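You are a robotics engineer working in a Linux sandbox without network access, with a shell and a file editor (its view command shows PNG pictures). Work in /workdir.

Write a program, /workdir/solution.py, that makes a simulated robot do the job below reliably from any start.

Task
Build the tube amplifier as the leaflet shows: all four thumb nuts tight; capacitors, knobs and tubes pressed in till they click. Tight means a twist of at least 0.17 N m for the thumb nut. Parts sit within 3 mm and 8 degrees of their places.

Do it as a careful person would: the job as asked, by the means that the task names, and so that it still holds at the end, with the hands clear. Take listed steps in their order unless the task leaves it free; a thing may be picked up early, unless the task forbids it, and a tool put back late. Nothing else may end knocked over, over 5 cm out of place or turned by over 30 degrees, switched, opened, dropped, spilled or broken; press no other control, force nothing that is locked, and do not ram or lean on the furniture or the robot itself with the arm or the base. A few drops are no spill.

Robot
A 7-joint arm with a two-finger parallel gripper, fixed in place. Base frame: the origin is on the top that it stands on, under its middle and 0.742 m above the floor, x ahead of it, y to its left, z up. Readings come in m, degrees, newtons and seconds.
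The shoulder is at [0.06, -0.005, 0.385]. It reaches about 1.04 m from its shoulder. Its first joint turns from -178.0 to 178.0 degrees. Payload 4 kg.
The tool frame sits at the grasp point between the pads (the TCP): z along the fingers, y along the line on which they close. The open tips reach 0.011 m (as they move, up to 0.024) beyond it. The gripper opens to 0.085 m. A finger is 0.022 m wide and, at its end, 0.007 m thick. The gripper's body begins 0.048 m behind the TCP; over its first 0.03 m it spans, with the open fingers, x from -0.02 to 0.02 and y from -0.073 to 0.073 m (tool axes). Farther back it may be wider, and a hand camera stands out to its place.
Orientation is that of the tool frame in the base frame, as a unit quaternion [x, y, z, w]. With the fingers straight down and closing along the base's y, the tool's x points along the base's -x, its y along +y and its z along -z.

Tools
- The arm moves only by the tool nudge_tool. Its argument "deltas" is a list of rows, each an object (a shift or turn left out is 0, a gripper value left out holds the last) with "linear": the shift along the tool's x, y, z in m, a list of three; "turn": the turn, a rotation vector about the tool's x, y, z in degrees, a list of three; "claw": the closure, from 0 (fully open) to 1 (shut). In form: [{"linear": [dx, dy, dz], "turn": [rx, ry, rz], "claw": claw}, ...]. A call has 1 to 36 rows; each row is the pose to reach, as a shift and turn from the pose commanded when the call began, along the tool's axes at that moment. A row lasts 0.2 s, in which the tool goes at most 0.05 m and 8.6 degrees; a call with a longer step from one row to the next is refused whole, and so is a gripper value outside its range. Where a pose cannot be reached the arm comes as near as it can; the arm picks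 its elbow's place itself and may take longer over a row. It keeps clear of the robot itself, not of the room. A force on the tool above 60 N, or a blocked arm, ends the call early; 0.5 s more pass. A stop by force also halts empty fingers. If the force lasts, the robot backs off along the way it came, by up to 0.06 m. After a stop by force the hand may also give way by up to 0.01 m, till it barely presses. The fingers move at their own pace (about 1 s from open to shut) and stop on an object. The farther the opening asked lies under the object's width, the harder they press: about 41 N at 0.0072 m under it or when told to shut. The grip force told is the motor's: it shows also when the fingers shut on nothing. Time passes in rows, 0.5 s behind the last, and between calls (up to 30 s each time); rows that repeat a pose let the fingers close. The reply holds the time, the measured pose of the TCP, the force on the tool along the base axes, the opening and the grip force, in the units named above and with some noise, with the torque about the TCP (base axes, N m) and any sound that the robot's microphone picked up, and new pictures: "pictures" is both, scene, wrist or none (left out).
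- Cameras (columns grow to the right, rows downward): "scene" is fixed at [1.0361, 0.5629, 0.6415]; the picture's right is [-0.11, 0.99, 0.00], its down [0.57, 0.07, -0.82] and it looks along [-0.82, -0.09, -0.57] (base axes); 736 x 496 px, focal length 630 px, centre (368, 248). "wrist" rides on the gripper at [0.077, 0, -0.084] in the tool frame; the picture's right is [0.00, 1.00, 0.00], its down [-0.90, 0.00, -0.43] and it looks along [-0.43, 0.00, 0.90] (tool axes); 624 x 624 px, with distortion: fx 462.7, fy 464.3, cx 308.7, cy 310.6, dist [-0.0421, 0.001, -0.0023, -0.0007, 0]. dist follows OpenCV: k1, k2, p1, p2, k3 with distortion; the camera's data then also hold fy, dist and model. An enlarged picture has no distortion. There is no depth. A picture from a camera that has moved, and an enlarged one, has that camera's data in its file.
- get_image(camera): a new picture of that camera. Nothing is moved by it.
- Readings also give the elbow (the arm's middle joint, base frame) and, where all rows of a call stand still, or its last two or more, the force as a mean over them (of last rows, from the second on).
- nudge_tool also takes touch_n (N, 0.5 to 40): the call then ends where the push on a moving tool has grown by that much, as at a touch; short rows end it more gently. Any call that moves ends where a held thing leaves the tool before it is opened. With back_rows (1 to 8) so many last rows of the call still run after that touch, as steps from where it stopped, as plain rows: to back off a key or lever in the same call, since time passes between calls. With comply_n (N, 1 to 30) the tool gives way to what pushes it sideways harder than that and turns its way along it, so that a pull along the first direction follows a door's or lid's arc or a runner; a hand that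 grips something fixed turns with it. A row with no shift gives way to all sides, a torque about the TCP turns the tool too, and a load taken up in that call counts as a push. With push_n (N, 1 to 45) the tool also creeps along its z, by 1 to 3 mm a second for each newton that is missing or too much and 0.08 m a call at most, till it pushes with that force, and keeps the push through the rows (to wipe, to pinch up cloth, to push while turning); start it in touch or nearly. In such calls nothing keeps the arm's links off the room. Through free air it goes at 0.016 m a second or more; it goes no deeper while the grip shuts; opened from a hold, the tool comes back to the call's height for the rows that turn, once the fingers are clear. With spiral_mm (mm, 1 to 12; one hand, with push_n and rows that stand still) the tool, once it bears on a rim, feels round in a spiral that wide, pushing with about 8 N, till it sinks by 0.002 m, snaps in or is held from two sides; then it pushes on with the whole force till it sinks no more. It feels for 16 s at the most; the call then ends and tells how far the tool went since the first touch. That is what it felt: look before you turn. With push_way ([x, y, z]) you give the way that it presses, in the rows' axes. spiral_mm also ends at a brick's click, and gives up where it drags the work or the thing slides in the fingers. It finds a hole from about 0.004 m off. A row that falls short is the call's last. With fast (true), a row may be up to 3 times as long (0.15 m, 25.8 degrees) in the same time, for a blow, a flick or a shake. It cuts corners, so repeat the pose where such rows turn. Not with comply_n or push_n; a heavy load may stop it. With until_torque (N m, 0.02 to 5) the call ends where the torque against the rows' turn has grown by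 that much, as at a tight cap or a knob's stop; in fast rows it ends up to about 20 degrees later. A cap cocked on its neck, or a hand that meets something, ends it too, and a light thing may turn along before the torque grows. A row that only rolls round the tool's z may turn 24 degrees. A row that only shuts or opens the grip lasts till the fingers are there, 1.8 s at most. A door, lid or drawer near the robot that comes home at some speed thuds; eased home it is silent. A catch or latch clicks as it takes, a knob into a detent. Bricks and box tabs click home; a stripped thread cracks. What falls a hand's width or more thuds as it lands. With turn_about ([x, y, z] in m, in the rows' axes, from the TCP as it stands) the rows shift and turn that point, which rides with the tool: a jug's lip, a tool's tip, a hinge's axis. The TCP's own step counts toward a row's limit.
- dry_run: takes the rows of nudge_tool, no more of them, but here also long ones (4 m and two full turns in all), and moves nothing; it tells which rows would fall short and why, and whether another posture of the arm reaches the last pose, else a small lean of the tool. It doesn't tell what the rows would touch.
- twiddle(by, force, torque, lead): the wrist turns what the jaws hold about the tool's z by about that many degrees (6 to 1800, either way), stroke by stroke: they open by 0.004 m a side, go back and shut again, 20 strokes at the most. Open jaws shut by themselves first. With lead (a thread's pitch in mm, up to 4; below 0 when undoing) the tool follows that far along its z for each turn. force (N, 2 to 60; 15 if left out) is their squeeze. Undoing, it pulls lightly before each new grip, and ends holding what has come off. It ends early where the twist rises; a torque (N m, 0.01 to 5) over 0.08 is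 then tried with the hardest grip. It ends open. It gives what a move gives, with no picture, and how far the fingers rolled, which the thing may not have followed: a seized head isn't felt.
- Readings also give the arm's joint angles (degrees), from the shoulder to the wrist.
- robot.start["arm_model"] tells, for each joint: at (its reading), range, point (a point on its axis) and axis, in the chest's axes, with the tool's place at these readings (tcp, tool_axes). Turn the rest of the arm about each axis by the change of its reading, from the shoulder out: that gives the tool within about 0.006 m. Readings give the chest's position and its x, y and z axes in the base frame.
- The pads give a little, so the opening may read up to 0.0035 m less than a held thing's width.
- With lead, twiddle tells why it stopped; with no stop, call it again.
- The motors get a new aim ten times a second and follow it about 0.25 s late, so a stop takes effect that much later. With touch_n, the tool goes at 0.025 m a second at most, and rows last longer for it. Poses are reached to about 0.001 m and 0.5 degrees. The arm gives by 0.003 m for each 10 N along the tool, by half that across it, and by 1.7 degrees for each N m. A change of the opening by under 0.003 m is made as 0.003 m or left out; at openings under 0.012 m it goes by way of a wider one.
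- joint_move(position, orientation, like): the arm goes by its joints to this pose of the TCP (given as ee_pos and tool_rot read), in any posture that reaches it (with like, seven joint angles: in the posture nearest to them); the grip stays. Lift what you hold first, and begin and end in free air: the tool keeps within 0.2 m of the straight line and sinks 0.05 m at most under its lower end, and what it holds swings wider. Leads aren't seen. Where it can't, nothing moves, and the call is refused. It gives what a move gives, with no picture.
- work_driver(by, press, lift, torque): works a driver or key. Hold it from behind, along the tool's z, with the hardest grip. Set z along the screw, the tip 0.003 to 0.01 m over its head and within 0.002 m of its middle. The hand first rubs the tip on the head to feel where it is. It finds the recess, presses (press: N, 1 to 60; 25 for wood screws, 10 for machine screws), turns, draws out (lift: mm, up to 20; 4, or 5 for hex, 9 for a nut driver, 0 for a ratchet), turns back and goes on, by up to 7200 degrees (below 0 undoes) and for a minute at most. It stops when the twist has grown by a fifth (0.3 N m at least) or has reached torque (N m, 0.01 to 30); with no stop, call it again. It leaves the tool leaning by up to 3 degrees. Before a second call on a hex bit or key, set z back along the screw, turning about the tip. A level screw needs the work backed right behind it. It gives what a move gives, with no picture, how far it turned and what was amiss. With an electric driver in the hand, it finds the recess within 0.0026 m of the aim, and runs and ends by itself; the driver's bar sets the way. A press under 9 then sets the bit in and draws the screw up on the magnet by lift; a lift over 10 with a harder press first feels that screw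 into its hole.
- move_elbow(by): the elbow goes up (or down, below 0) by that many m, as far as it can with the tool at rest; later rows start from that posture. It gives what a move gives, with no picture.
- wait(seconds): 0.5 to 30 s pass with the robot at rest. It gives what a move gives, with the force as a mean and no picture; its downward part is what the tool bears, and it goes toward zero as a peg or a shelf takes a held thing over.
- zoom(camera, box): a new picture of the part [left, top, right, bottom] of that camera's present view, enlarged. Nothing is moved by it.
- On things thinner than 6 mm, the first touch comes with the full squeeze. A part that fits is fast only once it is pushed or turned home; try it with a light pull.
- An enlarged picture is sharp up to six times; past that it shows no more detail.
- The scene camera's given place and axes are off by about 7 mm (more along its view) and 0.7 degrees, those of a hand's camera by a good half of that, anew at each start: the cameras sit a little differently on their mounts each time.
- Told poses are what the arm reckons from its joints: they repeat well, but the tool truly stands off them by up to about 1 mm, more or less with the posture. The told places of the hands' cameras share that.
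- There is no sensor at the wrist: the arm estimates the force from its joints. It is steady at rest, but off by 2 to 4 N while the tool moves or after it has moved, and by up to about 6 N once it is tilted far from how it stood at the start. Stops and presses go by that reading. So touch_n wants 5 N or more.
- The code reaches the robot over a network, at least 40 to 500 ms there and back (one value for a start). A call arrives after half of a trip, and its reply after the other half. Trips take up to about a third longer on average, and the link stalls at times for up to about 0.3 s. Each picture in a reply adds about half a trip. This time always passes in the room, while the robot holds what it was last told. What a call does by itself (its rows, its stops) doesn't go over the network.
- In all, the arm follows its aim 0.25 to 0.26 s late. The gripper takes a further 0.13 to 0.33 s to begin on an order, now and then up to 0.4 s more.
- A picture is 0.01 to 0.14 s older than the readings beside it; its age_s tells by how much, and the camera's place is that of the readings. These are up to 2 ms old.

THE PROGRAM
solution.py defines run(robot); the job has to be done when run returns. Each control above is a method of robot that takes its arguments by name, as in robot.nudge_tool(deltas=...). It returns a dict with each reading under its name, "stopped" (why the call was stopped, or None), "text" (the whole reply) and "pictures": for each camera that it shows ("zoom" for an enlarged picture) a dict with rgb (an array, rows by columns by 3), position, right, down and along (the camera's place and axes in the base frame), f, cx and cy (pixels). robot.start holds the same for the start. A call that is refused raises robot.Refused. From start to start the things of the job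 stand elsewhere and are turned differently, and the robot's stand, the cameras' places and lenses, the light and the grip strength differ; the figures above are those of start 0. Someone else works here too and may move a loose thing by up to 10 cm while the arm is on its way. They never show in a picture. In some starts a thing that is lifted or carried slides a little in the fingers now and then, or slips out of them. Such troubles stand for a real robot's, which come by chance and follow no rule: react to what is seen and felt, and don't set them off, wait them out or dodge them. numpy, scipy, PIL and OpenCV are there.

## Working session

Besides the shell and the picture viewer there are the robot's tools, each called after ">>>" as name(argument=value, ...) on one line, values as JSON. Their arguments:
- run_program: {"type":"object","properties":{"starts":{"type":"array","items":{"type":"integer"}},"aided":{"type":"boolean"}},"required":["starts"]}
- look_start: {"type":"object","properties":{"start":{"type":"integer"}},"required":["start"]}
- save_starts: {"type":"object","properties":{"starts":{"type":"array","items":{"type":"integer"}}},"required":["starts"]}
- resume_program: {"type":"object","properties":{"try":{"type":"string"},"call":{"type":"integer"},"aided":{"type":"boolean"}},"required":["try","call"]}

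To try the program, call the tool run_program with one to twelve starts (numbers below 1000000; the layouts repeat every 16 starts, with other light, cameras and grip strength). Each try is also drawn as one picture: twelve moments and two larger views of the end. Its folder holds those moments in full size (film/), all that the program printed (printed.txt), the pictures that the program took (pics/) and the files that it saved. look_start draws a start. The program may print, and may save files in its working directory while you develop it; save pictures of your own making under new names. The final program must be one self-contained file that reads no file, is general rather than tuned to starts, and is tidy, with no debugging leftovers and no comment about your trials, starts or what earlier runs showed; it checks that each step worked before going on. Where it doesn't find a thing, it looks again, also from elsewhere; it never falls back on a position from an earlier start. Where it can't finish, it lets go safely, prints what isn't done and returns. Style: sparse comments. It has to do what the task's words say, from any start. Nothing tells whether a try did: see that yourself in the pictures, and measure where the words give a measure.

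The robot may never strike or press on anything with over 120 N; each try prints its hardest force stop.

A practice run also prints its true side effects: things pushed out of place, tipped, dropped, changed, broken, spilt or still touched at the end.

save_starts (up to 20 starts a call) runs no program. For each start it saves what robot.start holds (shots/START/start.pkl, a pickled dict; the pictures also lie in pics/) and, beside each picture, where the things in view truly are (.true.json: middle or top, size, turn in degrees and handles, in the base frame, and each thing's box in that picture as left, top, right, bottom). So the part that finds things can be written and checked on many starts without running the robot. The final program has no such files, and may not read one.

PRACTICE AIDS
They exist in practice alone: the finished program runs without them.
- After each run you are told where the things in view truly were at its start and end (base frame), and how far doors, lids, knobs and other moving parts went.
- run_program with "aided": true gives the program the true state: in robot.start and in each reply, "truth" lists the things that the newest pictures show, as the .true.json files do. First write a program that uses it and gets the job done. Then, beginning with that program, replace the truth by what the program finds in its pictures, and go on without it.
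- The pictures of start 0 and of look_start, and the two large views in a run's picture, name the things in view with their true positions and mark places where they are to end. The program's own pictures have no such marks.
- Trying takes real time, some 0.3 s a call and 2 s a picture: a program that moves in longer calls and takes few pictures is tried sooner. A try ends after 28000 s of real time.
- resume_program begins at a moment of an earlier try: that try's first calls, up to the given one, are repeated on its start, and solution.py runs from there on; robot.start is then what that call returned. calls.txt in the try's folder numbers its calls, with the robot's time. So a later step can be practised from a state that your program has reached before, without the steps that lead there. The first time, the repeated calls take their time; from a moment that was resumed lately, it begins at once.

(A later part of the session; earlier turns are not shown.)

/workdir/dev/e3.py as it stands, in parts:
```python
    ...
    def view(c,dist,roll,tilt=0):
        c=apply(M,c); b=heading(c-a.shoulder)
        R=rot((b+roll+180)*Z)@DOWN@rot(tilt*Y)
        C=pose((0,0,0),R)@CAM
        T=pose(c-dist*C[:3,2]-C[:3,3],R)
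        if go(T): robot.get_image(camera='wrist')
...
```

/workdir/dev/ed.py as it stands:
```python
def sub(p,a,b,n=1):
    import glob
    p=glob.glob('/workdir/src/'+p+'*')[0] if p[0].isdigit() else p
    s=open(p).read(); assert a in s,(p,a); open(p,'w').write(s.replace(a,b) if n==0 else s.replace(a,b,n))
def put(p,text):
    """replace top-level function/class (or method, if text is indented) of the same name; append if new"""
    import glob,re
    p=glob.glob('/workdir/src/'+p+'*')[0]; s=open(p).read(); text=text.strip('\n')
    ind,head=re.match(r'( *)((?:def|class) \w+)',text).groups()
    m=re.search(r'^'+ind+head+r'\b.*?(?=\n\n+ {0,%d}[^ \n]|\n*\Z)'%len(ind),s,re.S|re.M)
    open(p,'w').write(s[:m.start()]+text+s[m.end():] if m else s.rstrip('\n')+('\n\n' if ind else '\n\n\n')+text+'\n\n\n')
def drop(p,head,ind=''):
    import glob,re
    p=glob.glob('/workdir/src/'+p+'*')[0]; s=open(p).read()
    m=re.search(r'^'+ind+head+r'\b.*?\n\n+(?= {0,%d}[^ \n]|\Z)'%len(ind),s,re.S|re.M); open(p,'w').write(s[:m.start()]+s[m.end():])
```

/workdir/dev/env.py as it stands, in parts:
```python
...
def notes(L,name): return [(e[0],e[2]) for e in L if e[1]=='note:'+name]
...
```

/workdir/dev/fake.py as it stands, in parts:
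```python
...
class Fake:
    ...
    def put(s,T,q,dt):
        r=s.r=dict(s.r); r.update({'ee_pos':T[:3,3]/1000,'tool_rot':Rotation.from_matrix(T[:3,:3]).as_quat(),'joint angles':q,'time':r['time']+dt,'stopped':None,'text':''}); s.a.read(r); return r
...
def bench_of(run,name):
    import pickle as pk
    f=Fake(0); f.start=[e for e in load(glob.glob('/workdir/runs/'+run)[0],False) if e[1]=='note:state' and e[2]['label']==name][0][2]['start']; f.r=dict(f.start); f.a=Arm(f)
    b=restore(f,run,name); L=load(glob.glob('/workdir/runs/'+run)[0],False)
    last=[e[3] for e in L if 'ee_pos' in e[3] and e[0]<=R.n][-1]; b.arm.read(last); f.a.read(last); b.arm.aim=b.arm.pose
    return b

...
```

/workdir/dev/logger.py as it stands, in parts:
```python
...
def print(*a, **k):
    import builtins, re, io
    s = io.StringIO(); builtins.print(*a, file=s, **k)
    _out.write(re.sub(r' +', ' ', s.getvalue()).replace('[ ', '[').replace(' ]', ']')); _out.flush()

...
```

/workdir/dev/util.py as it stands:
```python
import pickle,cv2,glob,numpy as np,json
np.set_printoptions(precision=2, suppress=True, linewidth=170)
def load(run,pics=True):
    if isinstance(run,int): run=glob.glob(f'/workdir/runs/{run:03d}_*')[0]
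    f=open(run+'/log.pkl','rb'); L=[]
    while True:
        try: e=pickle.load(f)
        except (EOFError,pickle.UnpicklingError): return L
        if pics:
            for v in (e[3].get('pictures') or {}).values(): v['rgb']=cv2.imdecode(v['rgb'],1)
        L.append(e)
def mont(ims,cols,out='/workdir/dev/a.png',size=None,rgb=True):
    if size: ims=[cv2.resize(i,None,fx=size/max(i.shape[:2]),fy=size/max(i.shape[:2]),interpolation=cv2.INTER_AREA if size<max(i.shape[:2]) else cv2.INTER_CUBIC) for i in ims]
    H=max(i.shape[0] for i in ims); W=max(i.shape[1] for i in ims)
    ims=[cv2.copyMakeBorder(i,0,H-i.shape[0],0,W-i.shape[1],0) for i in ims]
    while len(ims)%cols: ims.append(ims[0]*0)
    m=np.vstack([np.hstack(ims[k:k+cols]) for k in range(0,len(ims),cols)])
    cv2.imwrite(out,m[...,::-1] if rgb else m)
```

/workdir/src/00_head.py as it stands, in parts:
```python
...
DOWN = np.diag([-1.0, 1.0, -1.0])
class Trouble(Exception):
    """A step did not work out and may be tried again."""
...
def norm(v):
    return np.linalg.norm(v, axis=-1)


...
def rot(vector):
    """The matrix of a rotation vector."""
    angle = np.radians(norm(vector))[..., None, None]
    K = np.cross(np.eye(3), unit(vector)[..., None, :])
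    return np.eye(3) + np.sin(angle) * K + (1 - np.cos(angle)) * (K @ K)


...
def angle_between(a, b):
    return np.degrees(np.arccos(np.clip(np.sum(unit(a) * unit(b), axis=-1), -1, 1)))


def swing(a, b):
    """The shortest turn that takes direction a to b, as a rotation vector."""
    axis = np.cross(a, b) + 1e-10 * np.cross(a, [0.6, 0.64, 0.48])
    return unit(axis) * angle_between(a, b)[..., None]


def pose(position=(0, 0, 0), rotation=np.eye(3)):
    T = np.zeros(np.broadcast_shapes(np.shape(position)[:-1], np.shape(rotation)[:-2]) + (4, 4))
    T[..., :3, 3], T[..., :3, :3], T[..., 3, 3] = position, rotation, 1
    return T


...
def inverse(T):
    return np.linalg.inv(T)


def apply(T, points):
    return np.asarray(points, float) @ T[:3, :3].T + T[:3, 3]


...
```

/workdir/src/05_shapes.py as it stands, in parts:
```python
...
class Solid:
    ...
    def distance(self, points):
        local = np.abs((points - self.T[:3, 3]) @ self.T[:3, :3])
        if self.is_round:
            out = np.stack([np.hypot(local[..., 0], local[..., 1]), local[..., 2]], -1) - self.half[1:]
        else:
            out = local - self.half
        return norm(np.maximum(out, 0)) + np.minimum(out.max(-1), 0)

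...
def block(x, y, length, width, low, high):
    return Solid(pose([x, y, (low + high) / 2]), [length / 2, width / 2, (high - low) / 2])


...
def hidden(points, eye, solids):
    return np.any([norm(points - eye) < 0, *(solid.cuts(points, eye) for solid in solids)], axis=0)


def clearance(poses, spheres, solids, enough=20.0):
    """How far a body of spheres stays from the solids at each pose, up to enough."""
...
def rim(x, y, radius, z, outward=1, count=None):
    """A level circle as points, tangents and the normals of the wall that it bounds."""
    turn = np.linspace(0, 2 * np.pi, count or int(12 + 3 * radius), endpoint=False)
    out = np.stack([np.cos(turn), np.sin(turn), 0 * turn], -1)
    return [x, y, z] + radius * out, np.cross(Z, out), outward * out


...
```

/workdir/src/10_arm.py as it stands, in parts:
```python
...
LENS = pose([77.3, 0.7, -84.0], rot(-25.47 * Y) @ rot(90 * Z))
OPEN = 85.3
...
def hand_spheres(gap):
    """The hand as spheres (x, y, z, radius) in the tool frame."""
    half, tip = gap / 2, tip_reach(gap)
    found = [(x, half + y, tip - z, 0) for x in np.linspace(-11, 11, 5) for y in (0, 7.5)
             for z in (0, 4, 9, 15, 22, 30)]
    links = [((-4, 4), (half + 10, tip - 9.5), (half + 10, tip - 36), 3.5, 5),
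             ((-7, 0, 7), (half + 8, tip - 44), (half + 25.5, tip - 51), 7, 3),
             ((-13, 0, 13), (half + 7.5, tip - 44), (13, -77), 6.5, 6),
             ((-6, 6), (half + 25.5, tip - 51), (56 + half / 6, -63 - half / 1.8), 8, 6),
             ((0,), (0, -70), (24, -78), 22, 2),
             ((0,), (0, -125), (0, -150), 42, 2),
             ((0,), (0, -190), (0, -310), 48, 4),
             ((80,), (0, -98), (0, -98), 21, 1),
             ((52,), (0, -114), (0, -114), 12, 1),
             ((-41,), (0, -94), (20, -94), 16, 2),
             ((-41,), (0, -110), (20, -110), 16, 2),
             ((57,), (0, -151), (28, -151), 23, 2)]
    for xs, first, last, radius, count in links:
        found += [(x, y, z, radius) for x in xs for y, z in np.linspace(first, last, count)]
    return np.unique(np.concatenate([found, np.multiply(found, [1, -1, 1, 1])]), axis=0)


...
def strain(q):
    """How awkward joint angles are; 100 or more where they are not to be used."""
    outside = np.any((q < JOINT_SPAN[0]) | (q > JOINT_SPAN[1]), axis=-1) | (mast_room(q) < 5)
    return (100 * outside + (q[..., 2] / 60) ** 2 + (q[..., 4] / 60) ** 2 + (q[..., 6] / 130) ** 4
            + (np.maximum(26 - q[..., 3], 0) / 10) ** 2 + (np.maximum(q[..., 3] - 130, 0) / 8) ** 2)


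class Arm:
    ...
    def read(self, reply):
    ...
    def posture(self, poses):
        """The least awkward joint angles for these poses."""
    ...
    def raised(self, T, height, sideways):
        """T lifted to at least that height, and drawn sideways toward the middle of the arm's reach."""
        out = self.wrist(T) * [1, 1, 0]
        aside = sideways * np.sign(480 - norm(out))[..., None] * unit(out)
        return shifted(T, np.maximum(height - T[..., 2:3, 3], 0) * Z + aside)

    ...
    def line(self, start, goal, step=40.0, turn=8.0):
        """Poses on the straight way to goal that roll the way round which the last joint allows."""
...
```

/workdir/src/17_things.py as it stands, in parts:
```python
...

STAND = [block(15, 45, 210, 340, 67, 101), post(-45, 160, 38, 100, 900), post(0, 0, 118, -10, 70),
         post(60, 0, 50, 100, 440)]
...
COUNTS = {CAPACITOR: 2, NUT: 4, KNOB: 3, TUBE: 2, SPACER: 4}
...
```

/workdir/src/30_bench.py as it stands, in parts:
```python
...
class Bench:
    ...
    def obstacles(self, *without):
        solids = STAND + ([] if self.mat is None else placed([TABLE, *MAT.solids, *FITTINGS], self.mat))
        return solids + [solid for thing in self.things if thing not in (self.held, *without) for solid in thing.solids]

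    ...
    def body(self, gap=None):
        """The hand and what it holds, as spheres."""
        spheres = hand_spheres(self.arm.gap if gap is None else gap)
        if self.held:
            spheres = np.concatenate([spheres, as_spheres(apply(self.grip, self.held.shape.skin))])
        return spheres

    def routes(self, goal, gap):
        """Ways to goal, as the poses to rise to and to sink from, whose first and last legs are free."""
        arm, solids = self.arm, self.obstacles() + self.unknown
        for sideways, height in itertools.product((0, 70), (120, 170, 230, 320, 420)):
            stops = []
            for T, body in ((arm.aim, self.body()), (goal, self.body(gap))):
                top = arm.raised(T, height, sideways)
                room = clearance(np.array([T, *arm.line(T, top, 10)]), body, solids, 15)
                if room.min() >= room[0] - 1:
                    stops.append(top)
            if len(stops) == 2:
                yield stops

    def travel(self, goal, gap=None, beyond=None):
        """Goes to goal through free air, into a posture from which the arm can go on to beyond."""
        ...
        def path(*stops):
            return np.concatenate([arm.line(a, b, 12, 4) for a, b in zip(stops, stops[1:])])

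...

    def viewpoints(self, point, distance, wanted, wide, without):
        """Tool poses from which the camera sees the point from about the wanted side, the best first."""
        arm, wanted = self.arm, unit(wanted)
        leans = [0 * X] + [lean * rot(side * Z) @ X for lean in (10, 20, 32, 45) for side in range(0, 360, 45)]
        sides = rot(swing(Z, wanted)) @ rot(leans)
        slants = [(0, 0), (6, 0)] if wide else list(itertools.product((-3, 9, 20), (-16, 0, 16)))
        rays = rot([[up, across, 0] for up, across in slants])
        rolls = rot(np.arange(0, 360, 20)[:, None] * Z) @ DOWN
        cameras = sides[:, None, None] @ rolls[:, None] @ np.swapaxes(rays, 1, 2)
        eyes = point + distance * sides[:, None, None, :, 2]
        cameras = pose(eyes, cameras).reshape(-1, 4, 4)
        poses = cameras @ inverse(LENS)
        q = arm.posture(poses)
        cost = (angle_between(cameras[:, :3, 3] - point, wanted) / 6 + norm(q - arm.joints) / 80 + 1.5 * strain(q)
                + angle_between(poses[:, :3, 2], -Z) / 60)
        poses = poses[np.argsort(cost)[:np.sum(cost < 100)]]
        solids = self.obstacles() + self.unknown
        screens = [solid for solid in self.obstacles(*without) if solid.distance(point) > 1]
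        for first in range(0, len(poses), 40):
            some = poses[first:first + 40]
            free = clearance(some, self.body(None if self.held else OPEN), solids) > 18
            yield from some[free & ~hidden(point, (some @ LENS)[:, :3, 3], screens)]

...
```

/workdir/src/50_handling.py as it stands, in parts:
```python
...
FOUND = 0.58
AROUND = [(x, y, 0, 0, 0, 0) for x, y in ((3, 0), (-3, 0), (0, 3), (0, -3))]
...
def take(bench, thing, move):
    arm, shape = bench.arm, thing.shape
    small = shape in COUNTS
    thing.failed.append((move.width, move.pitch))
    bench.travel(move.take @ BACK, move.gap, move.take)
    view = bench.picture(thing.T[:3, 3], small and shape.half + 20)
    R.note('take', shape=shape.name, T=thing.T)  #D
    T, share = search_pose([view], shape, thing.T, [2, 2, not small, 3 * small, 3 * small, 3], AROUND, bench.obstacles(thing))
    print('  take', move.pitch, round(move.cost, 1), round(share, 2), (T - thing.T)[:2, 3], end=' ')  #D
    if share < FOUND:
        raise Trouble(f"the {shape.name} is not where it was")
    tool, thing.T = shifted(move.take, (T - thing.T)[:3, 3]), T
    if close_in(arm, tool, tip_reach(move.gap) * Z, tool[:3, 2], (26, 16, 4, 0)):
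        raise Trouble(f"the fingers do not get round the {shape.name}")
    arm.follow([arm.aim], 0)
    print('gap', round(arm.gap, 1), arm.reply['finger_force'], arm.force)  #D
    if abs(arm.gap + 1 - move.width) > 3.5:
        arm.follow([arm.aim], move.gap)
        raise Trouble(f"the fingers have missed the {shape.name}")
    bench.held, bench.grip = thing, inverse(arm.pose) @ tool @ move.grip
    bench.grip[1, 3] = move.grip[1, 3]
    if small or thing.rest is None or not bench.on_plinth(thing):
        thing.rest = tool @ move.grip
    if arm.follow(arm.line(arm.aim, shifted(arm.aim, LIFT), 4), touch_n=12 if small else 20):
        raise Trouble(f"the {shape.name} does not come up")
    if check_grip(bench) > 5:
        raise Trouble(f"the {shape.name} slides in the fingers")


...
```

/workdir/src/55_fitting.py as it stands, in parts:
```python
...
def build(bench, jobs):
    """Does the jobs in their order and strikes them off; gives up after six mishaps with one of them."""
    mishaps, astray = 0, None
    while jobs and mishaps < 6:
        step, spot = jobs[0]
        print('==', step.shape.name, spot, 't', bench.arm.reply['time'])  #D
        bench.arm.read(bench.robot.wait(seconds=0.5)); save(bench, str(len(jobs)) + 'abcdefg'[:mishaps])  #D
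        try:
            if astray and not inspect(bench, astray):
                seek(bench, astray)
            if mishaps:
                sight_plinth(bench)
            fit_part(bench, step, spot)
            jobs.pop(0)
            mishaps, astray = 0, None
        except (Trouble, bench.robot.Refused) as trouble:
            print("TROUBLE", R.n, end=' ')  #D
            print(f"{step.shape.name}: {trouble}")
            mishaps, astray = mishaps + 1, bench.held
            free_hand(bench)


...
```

View /workdir/dev/a.png

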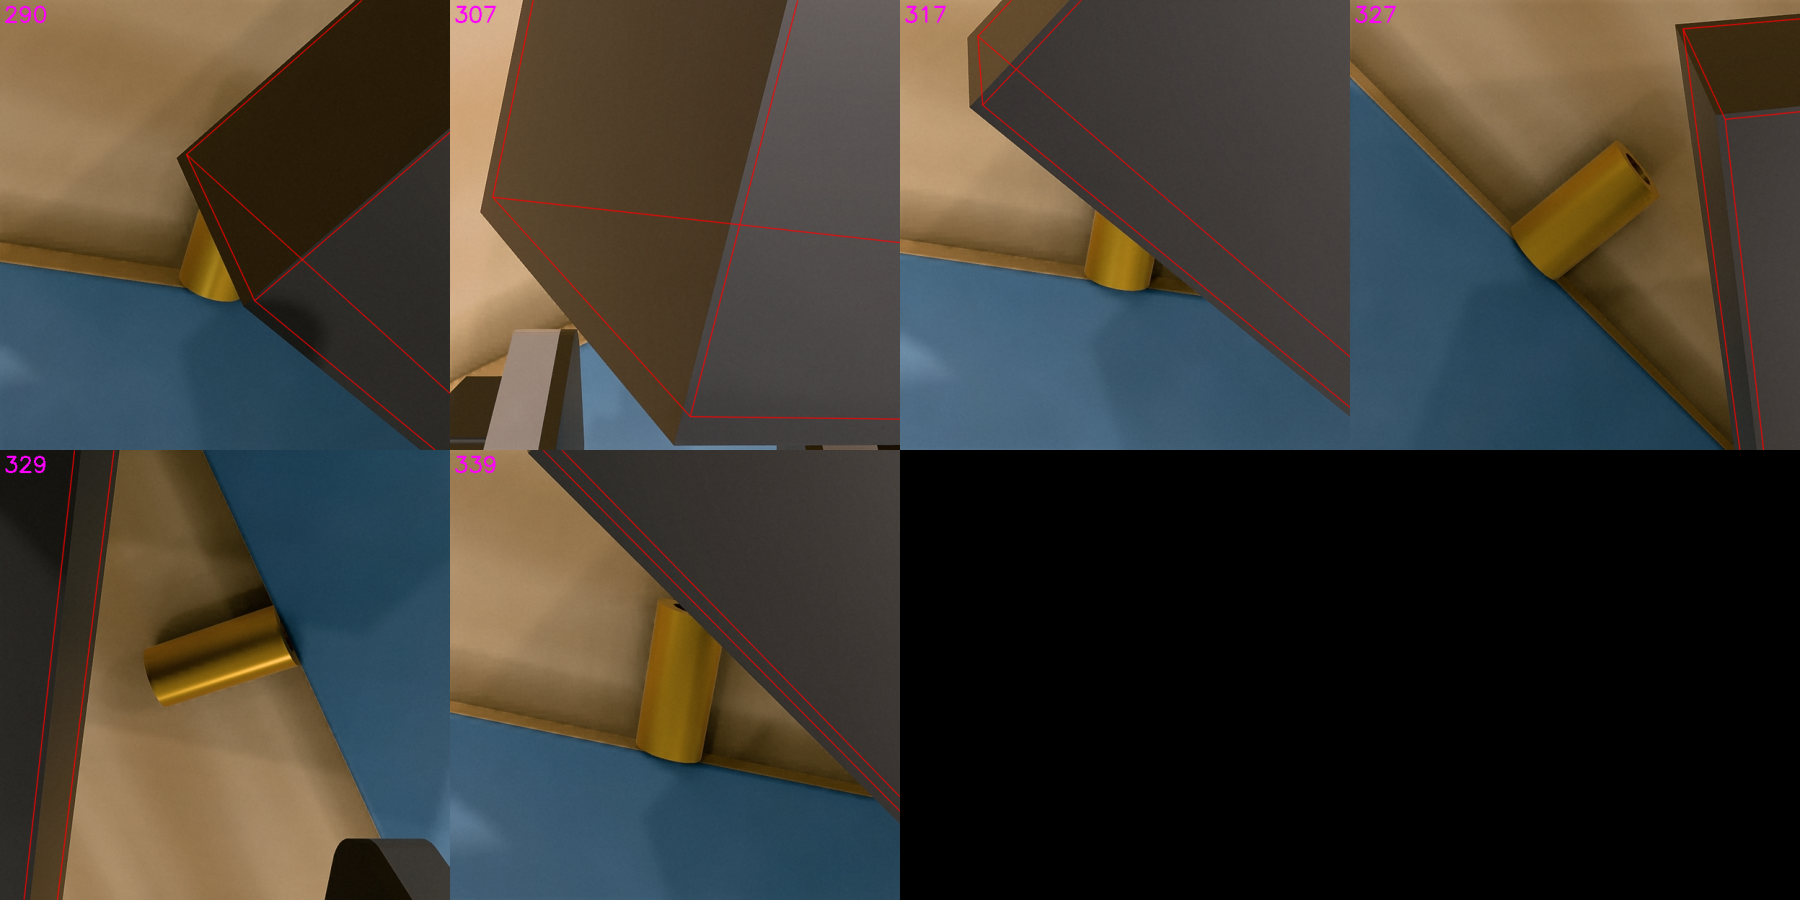

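```bash
cd /workdir; export OMP_NUM_THREADS=1; cat > dev/e.py <<'EOF'
exec(open('dev/ed.py').read())
sub('17','block(15, 45, 210, 340, 67, 101)','block(15, 45, 214, 344, 66, 102)')
sub('10','''for y in (0, 7.5)
             for z in (0, 4, 9, 15, 22, 30)]''','''for y in (0, 7.5)
             for z in ((0, 2, 4, 6.5, 9, 11.5, 15, 19, 24, 30) if abs(x) > 10 else (0, 4, 9, 15, 22, 30))]''')
put('30','''    def routes(self, goal, gap):
        """Ways to goal, as the poses to rise to and to sink from, whose first and last legs are free."""
        arm, solids = self.arm, self.obstacles() + self.unknown

        def tops(T, body, height, shifts):
            for top in (arm.raised(T, height, sideways) for sideways in shifts):
                room = clearance(np.array([T, *arm.line(T, top, 8)]), body, solids, 12)
                if room.min() >= room[0] - 1:
                    yield top

        for shifts, height in itertools.product(((0,), (70, -70, 160, -160)), (120, 170, 230, 320, 420)):
            pairs = zip(tops(arm.aim, self.body(), height, shifts), tops(goal, self.body(gap), height, shifts))
            yield from itertools.islice(pairs, 1)
''')
put('30','''    def viewpoints(self, point, distance, wanted, wide, without):
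        """Tool poses from which the camera sees the point from about the wanted side, the best first."""
        arm, solids = self.arm, self.obstacles() + self.unknown
        screens = [solid for solid in self.obstacles(*without) if solid.distance(point) > 1]
        leans = [0 * X] + [lean * rot(side * Z) @ X for lean in (10, 20, 32, 45) for side in range(0, 360, 45)]
        sides = rot(swing(Z, wanted)) @ rot(leans)
        eyes = point + distance * sides[:, :, 2]
        covered = np.array([hidden(np.r_[[point], rim(*point[:2], 16, point[2] + 5, count=8)[0]], eye, screens)
                            for eye in eyes])
        slants = [(0, 0), (6, 0)] if wide else itertools.product((-3, 9, 20), (-16, 0, 16))
        rays = rot([[up, across, 0] for up, across in slants])
        aims = (rot(np.arange(0, 360, 20)[:, None, None] * Z) @ DOWN @ np.swapaxes(rays, 1, 2)).reshape(-1, 3, 3)
        poses = pose(eyes, sides @ aims[:, None]) @ inverse(LENS)
        q = arm.posture(poses)
        cost = (norm(leans) / 6 + 100 * covered[:, 0] + 15 * covered.mean(1) + norm(q - arm.joints) / 80
                + 1.5 * strain(q) + angle_between(poses[..., :3, 2], -Z) / 60)
        poses = poses[cost < 100][np.argsort(cost[cost < 100])]
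        for first in range(0, len(poses), 40):
            some = poses[first:first + 40]
            yield from some[clearance(some, self.body(None if self.held else OPEN), solids) > 18]
''')
sub('50','''    if share < FOUND:
        raise Trouble(f"the {shape.name} is not where it was")
''','''    if hidden(apply(thing.T, shape.skin), view.eye, others).mean() > 0.6:
        T = thing.T
    elif share < FOUND:
        raise Trouble(f"the {shape.name} is not where it was")
''')
sub('50','''    small = shape in COUNTS
    thing.failed.append''','''    small, others = shape in COUNTS, bench.obstacles(thing)
    thing.failed.append''')
sub('50','3], AROUND, bench.obstacles(thing))','3], AROUND, others)')
sub('55','six mishaps','eight mishaps'); sub('55','mishaps < 6','mishaps < 8')
EOF
python3 dev/e.py; cat > dev/t.py <<'EOF'
from fake import *
L=load('runs/030_start106',False)
for n,k in notes(L,'noway'):
    b=bench_of('030_start106',f'noway{n}')
    try: b.travel(k['goal'],k['gap'],k['beyond']); print(n,'ok',b.arm.joints.round())
    except Trouble as t: print(n,t)
EOF
python3 dev/t.py; grep -B14 -A22 "TROUBLE 234" runs/030_start104/out.txt | cut -c1-190; grep -B9 -A12 "TROUBLE 316" runs/030_start104/out.txt | cut -c1-190;
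```

```text
16 there is no free way
 JOINTS 1 [82. 87. -40. 87. 46. 92. 154.] 329 ok [85. 86. -41. 80. 44. 97. 157.]
 JOINTS 1 [93. 65. 12. 74. 7. 66. 32.] 350 ok [93. 57. 12. 75. 8. 73. 34.]
 JOINTS 1 [88. 34. -0. 121. 4. 33. 81.] 354 ok [88. 34. 0. 121. 4. 33. 81.]
== spacer (-88, 46) t 369.0
STATE 14 call 191
inspect spacer 0.75 [-44.5 -220.3 5.] t0 h-2.0 up 1.0 
 take 0 1.2 1.0 [0.03 -0.05]  lag [-0. -0.5 -0.2] gap 12.8 42.6 [-0.7 -2.1 -0.1]
 grip 1.0 [0.2 0. -0.2] [0.1 0.1 -0.] 
 grip 1.0 [-0.1 0. 0.1] [-0. 0. 0.] 
 mark 0.94 [0.19 -0.23] 0.0 0.5
 lag [0.1 -0. 0.2]  > [0.1 0. 0.2] F [-0.3 -2.2 -0.3] T [0.19, 0.03, 0.1] 12.8 stopped in row 36: touch
 seat 0.94 [-0. -0. 0.] 0.0 home 
== spacer (88, 46) t 423.6
STATE 13 call 220
inspect spacer 0.78 [-285. -74.5 14.2] t0 h-2.0 up 1.0 
 take 10 1.9 0.98 [0.43 0.03]  lag [-0. 1. -0.7] gap 12.0 42.9 [0.1 -3.4 2.9]
 grip 1.0 [0. -0. 0.1] [0. 0.2 -0.] 
TROUBLE 234 spacer: the arm stopped on its way (stopped in row 9: the held thing left the tool; the commanded pose is now the measured one)
== spacer (88, 46) t 456.9
STATE 13a call 236
inspect spacer 0.18 [-66.7 6.3 82.8] t29 h90.9 STATE seek244 call 244
S? spacer 0.54 0.16 [253.8 106.7 10.1] t72 h83.7
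S? spacer 0.53 0.58 [-158.2 -24.1 6.4] t90 h-16.2
plinth 0.86 [0.8 -9.9 31.] t0 h0.1 [0.55 -0.25 0.]
inspect spacer 0.78 [-171.5 -166.4 4.9] t0 h-2.0 up 1.0 
 take 10 2.3 0.98 [0.08 -0.08]  lag [-0.4 -0.2 -0.4] gap 12.8 42.5 [-0.4 1.2 0.7]
 grip 1.0 [0.4 -0. -0.4] [-0.1 -0. 0.] 
 grip 1.0 [0. 0. -0.1] [0. -0. -0.] 
 mark 0.97 [0.34 -0.2] 0.0 0.5
 lag [0.6 -0.2 0.1]  > [0.1 0.2 0.2] F [-1. -0.3 3.2] T [0.17, -0.22, -0.02] 12.8 stopped in row 36: touch
 seat 0.94 [-0.4 -0.1 0.2] 0.0 home 
== spacer (88, -46) t 547.8
STATE 12 call 285
inspect spacer 0.79 [-334.9 -74.5 14.] t0 h-2.0 up 1.0 
 take 20 3.6 0.98 [0.22 -0.46]  lag [0.2 -0.3 -0.4] gap 12.8 42.5 [0.5 -0.4 1.2]
 grip 0.83 [0.3 -0. -0.] [-0.1 0.2 0.] 
 grip 0.99 [-0.1 0. -0.1] [-0. -0.1 0.] 
 mark 0.98 [0.28 -0.14] 0.0 0.5
 lag [-0.6 -0. -0.8]  > [0.1 -0.4 26.4] F [0.3 0.2 2.1] T [0.24, 0.03, -0.14] 12.0 stopped in row 15: touch
 > [-0.9 -5.4 -1.5] F [-1.3 3.5 11.4] T [0.06, 0.09, 0.05] 12.0 the tool went since the first touch: [-0.0005, -0.0052, -0.0002]
inspect spacer 0.79 [-334.9 -74.5 14.] t0 h-2.0 up 1.0 
 take 20 3.6 0.98 [0.22 -0.46]  lag [0.2 -0.3 -0.4] gap 12.8 42.5 [0.5 -0.4 1.2]
 grip 0.83 [0.3 -0. -0.] [-0.1 0.2 0.] 
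 grip 0.99 [-0.1 0. -0.1] [-0. -0.1 0.] 
 mark 0.98 [0.28 -0.14] 0.0 0.5
 lag [-0.6 -0. -0.8]  > [0.1 -0.4 26.4] F [0.3 0.2 2.1] T [0.24, 0.03, -0.14] 12.0 stopped in row 15: touch
 > [-0.9 -5.4 -1.5] F [-1.3 3.5 11.4] T [0.06, 0.09, 0.05] 12.0 the tool went since the first touch: [-0.0005, -0.0052, -0.0002]
 > [-1. -5.4 -1.5] F [0.6 0.4 1.8] T [0.07, 0.07, 0.05] 12.0 stopped in row 9: touch
 seat 0.21 [0.5 -1. 2.] 0.8 home 
TROUBLE 316 spacer: the spacer does not sit as it should
== spacer (88, -46) t 627.1
STATE 12a call 318
plinth 0.83 [1.2 -11.9 31.] t0 h-1.0 [1.05 -2.29 0.]
 seat 0.93 [-0.5 -1.2 -0.1] 0.1 home 
 seat 0.96 [-0.5 -1.3 0.1] 0.0 home 
== spacer (-88, -46) t 641.5
STATE 11 call 330
inspect spacer 0.66 [-158.3 -24.1 5.8] t90 h-15.6 up -0.0 
 take -55 13.4 0.95 [0.3 -0.12]  lag [-0.7 0.7 -0.] gap 12.0 43.1 [-0.3 -2.2 1.6]
 grip 1.0 [-0.3 0. -0.1] [-0.3 -0.1 -0.4] 
 grip 1.0 [0. 0. -0.] [0. 0. 0.] 
 lag [0.1 -0.7 -0.2]  put [-0.13 0.65 0.13] [280. -240. 5.] t0 h-85.7
```

```bash
cd /workdir; grep -B5 -A12 "TROUBLE 698" runs/030_start96/out.txt | cut -c1-190; grep -B5 -A12 "TROUBLE 698" runs/030_start103/out.txt | cut -c1-190; grep -h "^ mark\|^studs\|^==" runs/030_start107/out.txt | cut -c1-40 | tr '\n' ' '; echo;  grep -h "^ mark\|^studs\|^==" runs/030_start104/out.txt | cut -c1-40 | tr '\n' ' '
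```

```text
 grip 0.78 [0. 0.1 -0.] [0. -0. -0.2] 
 lag [-0.3 0.5 0.2]  put [0.05 -0.11 -0.63] [240. -260. 4.6] t92 h-172.4
inspect tube 0.48 [240.1 -260.9 3.6] t91 h-172.6 up 1 
 take 30 4.0 0.75 [0.42 0.7]  lag [-0.1 -0.1 -0.2] gap 24.8 38.8 [1.2 -3.7 3.]
 grip 0.74 [-7.1 0.1 3.4] [0.1 7.3 -0.1] 
TROUBLE 698 tube: the tube slides in the fingers
== tube (55, 16) t 1865.5
STATE 2a call 702
inspect tube 0.45 [239.4 -260.8 4.] t93 h-172.2 up 1 
 JOINTS 1 [81. 31. -18. 92. 27. 52. 21.] plinth 0.63 [0.9 -9.6 61.6] t0 h-0.1 [-0.06 0.43 0.]
inspect tube 0.45 [239.7 -260.9 3.8] t93 h-172.4 up 1 
 take 35 4.3 0.77 [0.38 0.34]  lag [0.1 -0. 0.1] gap 24.8 39.0 [2.1 -3.8 3.3]
 grip 0.77 [0.3 0. 0.1] [-0. -1.7 0.] 
 grip 0.75 [0.2 -0.1 -0.2] [0.1 -1.1 -0.] 
 mark 0.99 [-0.02 0.58] 0.0 0.5
 lag [-0.2 -0.1 -0.]  > [-0.6 0.3 1.5] F [-0.4 2.2 3.1] T [-0.45, -0.03, 0.29] 24.8 stopped in row 11: touch
 lag [-0.5 0.5 -0.4]  > [0.1 0.3 1.] F [1.5 0.1 1.1] T [-0.14, 0.26, 0.18] 0.0 stopped in row 17: touch
 > [0.2 1.1 -0.4] F [-0.5 -6. 19.9] T [-0.43, 0.09, 0.25] 0.0 heard: snap
 seat 0.76 [0.1 0.3 -0.] 0.5 home 
== tube (-55, 16) t 2147.2
STATE 1 call 686
inspect tube 0.45 [337.4 244.3 3.4] t93 h135.7 up 1 
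 take 75 6.4 0.76 [-0.36 0.51]  lag [0. 0.3 -0.2] gap 28.3 29.5 [-2. 1.3 4.6]
TROUBLE 698 tube: the fingers have missed the tube
== tube (-55, 16) t 2181.7
STATE 1a call 700
plinth 0.6 [1.2 -9.2 61.6] t0 h-0.0 [1.02 0.05 0.]
inspect tube 0.43 [329.2 245.9 3.5] t93 h163.2 up 1 
 take 75 8.1 0.74 [-0. 0.1]  lag [0.5 -0.3 -0.7] gap 27.2 29.5 [-0.8 -0.8 1.5]
 grip 0.76 [-0.9 0.1 0.2] [0.1 -1. -0.4] 
 grip 0.75 [0.2 -0.1 -0.5] [-0. -0.1 0.2] 
 lag [-0.4 0.4 -0.1]  put [0.02 0.15 -1.03] [260. -220. 4.6] t92 h-171.7
inspect tube 0.46 [260.5 -217.4 3.4] t94 h-171.7 up 1 
 take 35 4.4 0.72 [0.63 0.19]  lag [1.1 -0.4 0.5] gap 24.9 29.4 [-1.9 0.7 2.2]
 grip 0.78 [-0.2 -0. -0.5] [0.4 -3.6 -0.2] 
 grip 0.76 [-0.3 -0. 0.1] [-0.1 1.9 0.1] 
== circuit board (0, 0) t 121.3 studs 0.92 [-0.3 0.03 -0.]  == capacitor (21, 43) t 175.1  mark 0.99 [0.01 0.81] 0.0 0.5 == capacitor (-21, 43) t 293.5  mark 1.0 [0.53 0.01] 0.0 0.5 == spacer (-88, 46) t 397.4  mark 0.96 [-0.23 0.47] 0.0 0.5 == spacer (88, 46) t 445.3  mark 0.98 [-0.17 0.71] 0.0 0.5 == spacer (88, -46) t 498.7  mark 0.96 [-0.09 0.82] 0.0 0.5 == spacer (-88, -46) t 574.4  mark 0.94 [0.03 0.54] 0.0 0.5 == cover plate (0, 0) t 662.9 studs 0.95 [0.4 0.22 -0.]  == thumb nut (-88, 46) t 705.0  mark 0.79 [-0.1 -0.16] 0.0 0.5 == thumb nut (88, 46) t 960.0  mark 0.79 [-0.35 -0.26] 0.0 0.5 == thumb nut (88, -46) t 1196.4  mark 0.77 [-0.03 -0.1] 0.0 0.5 == thumb nut (-88, -46) t 1453.9  mark 0.82 [0.28 -0.12] 0.0 0.5 == knob (45, -36) t 1713.1  mark 0.85 [1.08 -0.33] 0.0 0.5 == knob (0, -36) t 1764.5  mark 0.9 [1.11 -0.24] 0.0 0.5 == knob (-45, -36) t 1816.6  mark 0.91 [1.08 -0.35] 0.0 0.5 == tube (55, 16) t 1869.6  mark 0.99 [1.17 -0.15] 0.0 0.5 == tube (-55, 16) t 1970.2  mark 0.79 [0.43 -0.22] 0.0 0.5 
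== circuit board (0, 0) t 107.2 studs 0.96 [0.2 0.37 -0.]  == capacitor (21, 43) t 170.9  mark 1.0 [0.39 0.12] 0.0 0.5 == capacitor (-21, 43) t 230.3 == capacitor (-21, 43) t 286.2  mark 1.0 [0.53 -0.05] 0.0 0.5 == spacer (-88, 46) t 369.0  mark 0.94 [0.19 -0.23] 0.0 0.5 == spacer (88, 46) t 423.6 == spacer (88, 46) t 456.9  mark 0.97 [0.34 -0.2] 0.0 0.5 == spacer (88, -46) t 547.8  mark 0.98 [0.28 -0.14] 0.0 0.5 == spacer (88, -46) t 627.1 == spacer (-88, -46) t 641.5  mark 0.96 [-0.39 0.31] 0.0 0.5 == cover plate (0, 0) t 736.1 studs 0.93 [-0.12 -0.01 -0.]  == thumb nut (-88, 46) t 784.2  mark 0.77 [-0.03 -0.12] 0.0 0.5 == thumb nut (88, 46) t 1031.9  mark 0.8 [-0.01 -0.03] 0.0 0.5 == thumb nut (88, -46) t 1268.4  mark 0.85 [-0.03 0.01] 0.0 0.5 == thumb nut (-88, -46) t 1499.4  mark 0.84 [-0.03 0.06] 0.0 0.5 == knob (45, -36) t 1765.9  mark 0.89 [0.01 -0.47] 0.0 0.5 == knob (0, -36) t 1822.2  mark 0.95 [0.18 -0.4] 0.0 0.5 == knob (-45, -36) t 1879.1  mark 0.85 [0.31 -0.3] 0.0 0.5 == tube (55, 16) t 1923.5  mark 0.99 [0.11 -0.16] 0.0 0.5 == tube (-55, 16) t 2029.8  mark 0.99 [0.01 -0.3] 0.0 0.5 
```

```bash
cd /workdir; for f in runs/02[5-9]*/out.txt runs/030*/out.txt; do awk -v f=$f '/^==/{j=$2" "$3} /^ take|  take/{for(i=1;i<=NF;i++) if($i=="take") p=$(i+1)} /since the first touch/{print substr(f,6,12), j, "p" p, "|", substr(prev,index(prev,">"),50), "|", substr($0,1,50), substr($0,index($0,"the tool went")+36,200)} {prev=$0}' $f; done; python3 - <<'EOF'
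import sys; sys.path.insert(0,'dev')
from util import *
for r in ('030_start104','030_start107'):
  for e in load('runs/'+r,False):
    if 'spiral_mm' in e[2]: print(e[0],e[3]['text'].split('\n')[-3:])
EOF
```

```text
025_start75/ spacer (-88, p10 | > [-0.5 -0.2 28.2] F [-0.4 -1.1 1.1] T [0.25, -0.1 |  > [0.1 -0.9 0.1] F [-0.4 -1.9 -1.1] T [0.17, 0.02  [0.0005, -0.0006, -0.0283]|stops so far: 1|stopped in row 2: it sank and bears again, or is held from two sides; the commanded pose is now the measured one
026_start75/ capacitor (-21, p35 | > [0.2 0.3 3.4] F [0.2 -2.4 2.1] T [0.26, 0.19, 0. |  > [0.5 -0.3 -0.3] F [1.3 -0.1 0.3] T [-0.06, 0.28  [0.0002, -0.0009, -0.0038]|heard: snap|stopped in row 2: it sank and bears again, or is held from two sides; the commanded pose is now the measured one
026_start77/ capacitor (-21, p0 | > [0.3 0.9 3.4] F [-1.9 1.1 -1.7] T [-0.2, -0.23,  |  > [0.1 0.9 -0.2] F [-1.6 0.5 1.5] T [-0.18, -0.18  [-0.0003, 0.0001, -0.0038]|heard: snap|stopped in row 2: it sank and bears again, or is held from two sides; the commanded pose is now the measured one
026_start77/ spacer (-88, p0 | > [0.6 -0.2 28.6] F [-0.3 2.1 0.4] T [-0.37, -0.05 |  > [-1.2 0.6 0.] F [-1.6 1.1 -1.3] T [-0.24, -0.11  [-0.0016, 0.0006, -0.0284]|stopped in row 2: it sank and bears again, or is held from two sides; the commanded pose is now the measured one
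026_start85/ spacer (-88, p0 | > [0.2 1. 28.1] F [0.4 -2. -0.4] T [0.57, 0.02, -0 |  > [-0.5 -2. -0.4] F [4.3 6.7 6.1] T [0.22, 0.17,   [-0.0011, -0.0025, -0.0006]
027_start76/ spacer (-88, p0 | > [-0.5 0.7 28.4] F [-1.3 1.2 -0.8] T [-0.31, -0.0 |  > [-0. -0.7 0.1] F [-0.5 -1.1 1.] T [0.18, -0.05,  [0.0005, -0.0015, -0.0283]|stopped in row 2: it sank and bears again, or is held from two sides; the commanded pose is now the measured one
027_start76/ tube (55, p60 | > [0.9 0.2 10.6] F [0.3 -0.3 0.5] T [-0.04, 0.01,  |  > [-1. 1.9 1.5] F [0.7 0.1 1.4] T [0.16, -0.21, 0  [-0.0018, 0.0017, -0.0093]|stopped in row 2: it sank and bears again, or is held from two sides; the commanded pose is now the measured one
027_start79/ spacer (88, p10 | > [0.6 0.8 27.9] F [0.9 0.1 -0.7] T [0.05, 0.12, 0 |  > [0.9 -1.3 0.1] F [-1.7 0.3 8.7] T [-0.13, 0.03,  [0.0003, -0.0021, -0.0002]
027_start79/ spacer (-88, p10 | > [0.8 0.1 28.3] F [-0.1 0. -1.4] T [-0.08, -0.07, |  > [-0.5 0.7 -0.] F [1. -0.9 0.] T [0.12, 0.06, 0.  [-0.001, 0.0008, -0.0001]|stopped in row 2: it sank and bears again, or is held from two sides; the commanded pose is now the measured one
027_start80/ circuit board p0 | > [0.3 0.5 29.5] F [-0.6 -1.1 -1.7] T [0.07, -0.02 |  > [-0.8 0.5 -1.2] F [-5.7 3.5 4.9] T [-0.22, -0.0  [-0.0005, -0.0001, -0.001]
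027_start80/ spacer (-88, p10 | > [-0.5 0.4 28.4] F [-1.3 0.3 -0.3] T [-0.15, -0.2 |  > [-0.7 -0.1 0.2] F [-0.1 0.1 0.3] T [-0.28, -0.0  [-0.0001, -0.0005, -0.0283]|stopped in row 2: it sank and bears again, or is held from two sides; the commanded pose is now the measured one
027_start83/ spacer (-88, p35 | > [0.6 0.3 27.7] F [1.1 1.3 0.] T [-0.07, 0.11, -0 |  > [1.1 0.2 -1.1] F [-5.8 10.4 3.6] T [-0.51, 0.14  [0.0006, 0.0003, -0.001]
029_start82/ spacer (88, p10 | > [0.5 0.3 27.8] F [-2.2 0.1 -0.8] T [-0.26, -0.29 |  > [0.7 -1.1 -0.3] F [-3.9 10.8 4.] T [-0.18, 0.04  [0.0003, -0.0015, -0.0004]
029_start88/ knob (45, p0 | > [0.7 -0.9 9.3] F [0.1 -1.8 -0.1] T [0.17, -0.16, |  > [0. -1.1 -0.2] F [3. -0.4 8.1] T [0.26, 0.05, 0  [-0.0011, -0.0006, 0.0]
030_start103 spacer (88, p20 | > [0.3 0.2 27.9] F [-0.5 -0.3 1.] T [-0.05, -0.06, |  > [-1.1 0.4 0.2] F [0. -0.9 0.5] T [0.11, 0.08, -  [-0.0014, 0.0002, 0.0001]|stopped in row 2: it sank and bears again, or is held from two sides; the commanded pose is now the measured one
030_start104 spacer (88, p20 | > [0.1 -0.4 26.4] F [0.3 0.2 2.1] T [0.24, 0.03, - |  > [-0.9 -5.4 -1.5] F [-1.3 3.5 11.4] T [0.06, 0.0  [-0.0005, -0.0052, -0.0002]
030_start107 capacitor (21, p0 | > [0.3 0.2 3.1] F [-0.1 -0.6 0.] T [0.01, -0.31, - |  > [0.9 -1.3 0.7] F [0.3 2. 6.7] T [-0.26, 0.11, -  [0.0008, -0.0018, 0.0]
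030_start107 spacer (88, p10 | > [-0.4 0.2 27.8] F [0.2 -0.2 -0.5] T [0.07, 0.14, |  > [0.8 -1.7 -0.5] F [-3.1 -1.3 11.2] T [-0.11, 0.  [0.001, -0.0018, -0.0004]
030_start107 thumb nut p0 | > [-0.3 0.2 8.2] F [1.4 0.6 -0.2] T [-0.32, 0.12,  |  > [-0.1 -0.2 5.5] F [-14.9 6. 5.5] T [-0.33, -0.2  [0.0002, -0.0001, -0.0007]
030_start109 knob (-45, p0 | > [1.3 0.3 8.5] F [-1. 0.6 0.] T [-0.05, -0.13, -0 |  > [0.3 -0.7 -0.1] F [-6.4 2.6 9.3] T [0.03, 0.07,  [0.0, -0.0008, -0.0003]
030_start97/ spacer (-88, p0 | > [-0.4 0.5 28.1] F [-0.5 0.8 -0.3] T [-0.17, 0.13 |  > [0.5 -0.7 -0.2] F [-0.1 -0.1 0.9] T [0.1, 0.0,   [0.0012, -0.001, -0.0284]|stopped in row 2: it sank and bears again, or is held from two sides; the commanded pose is now the measured one
030_start97/ spacer (88, p0 | > [0.5 -0. 27.9] F [0.6 -0.3 0.5] T [-0.06, 0.22,  |  > [-0.2 -1.7 -0.4] F [1. 10.5 7.1] T [0.1, -0.14,  [-0.0006, -0.0018, -0.0006]
030_start98/ spacer (88, p10 | > [0.5 -0. 28.2] F [-0.7 0.1 0.] T [0.16, -0.38, 0 |  > [-0.6 -0.9 -0.1] F [10.6 7.3 2.] T [0.19, -0.03  [-0.0011, -0.0009, -0.0003]
308 ['the tool went since the first touch: [-0.0005, -0.0052, -0.0002]', 'chest position: [-0.0, 0.0001, 0.3847]', 'chest axes: [[1.0, 0.0, 0.0002], [0.0, 1.0, 0.0001], [-0.0002, -0.0001, 1.0]]']
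138 ['the tool went since the first touch: [0.0008, -0.0018, 0.0]', 'chest position: [0.0002, -0.0001, 0.385]', 'chest axes: [[1.0, 0.0, 0.0001], [0.0, 1.0, 0.0001], [-0.0001, -0.0001, 1.0]]']
296 ['the tool went since the first touch: [0.001, -0.0018, -0.0004]', 'chest position: [0.0002, -0.0002, 0.385]', 'chest axes: [[1.0, 0.0, 0.0001], [0.0, 1.0, 0.0002], [-0.0001, -0.0002, 1.0]]']
407 ['the tool went since the first touch: [0.0002, -0.0001, -0.0007]', 'chest position: [0.0002, -0.0001, 0.385]', 'chest axes: [[1.0, 0.0, 0.0], [0.0, 1.0, 0.0001], [0.0, -0.0001, 1.0]]']
```

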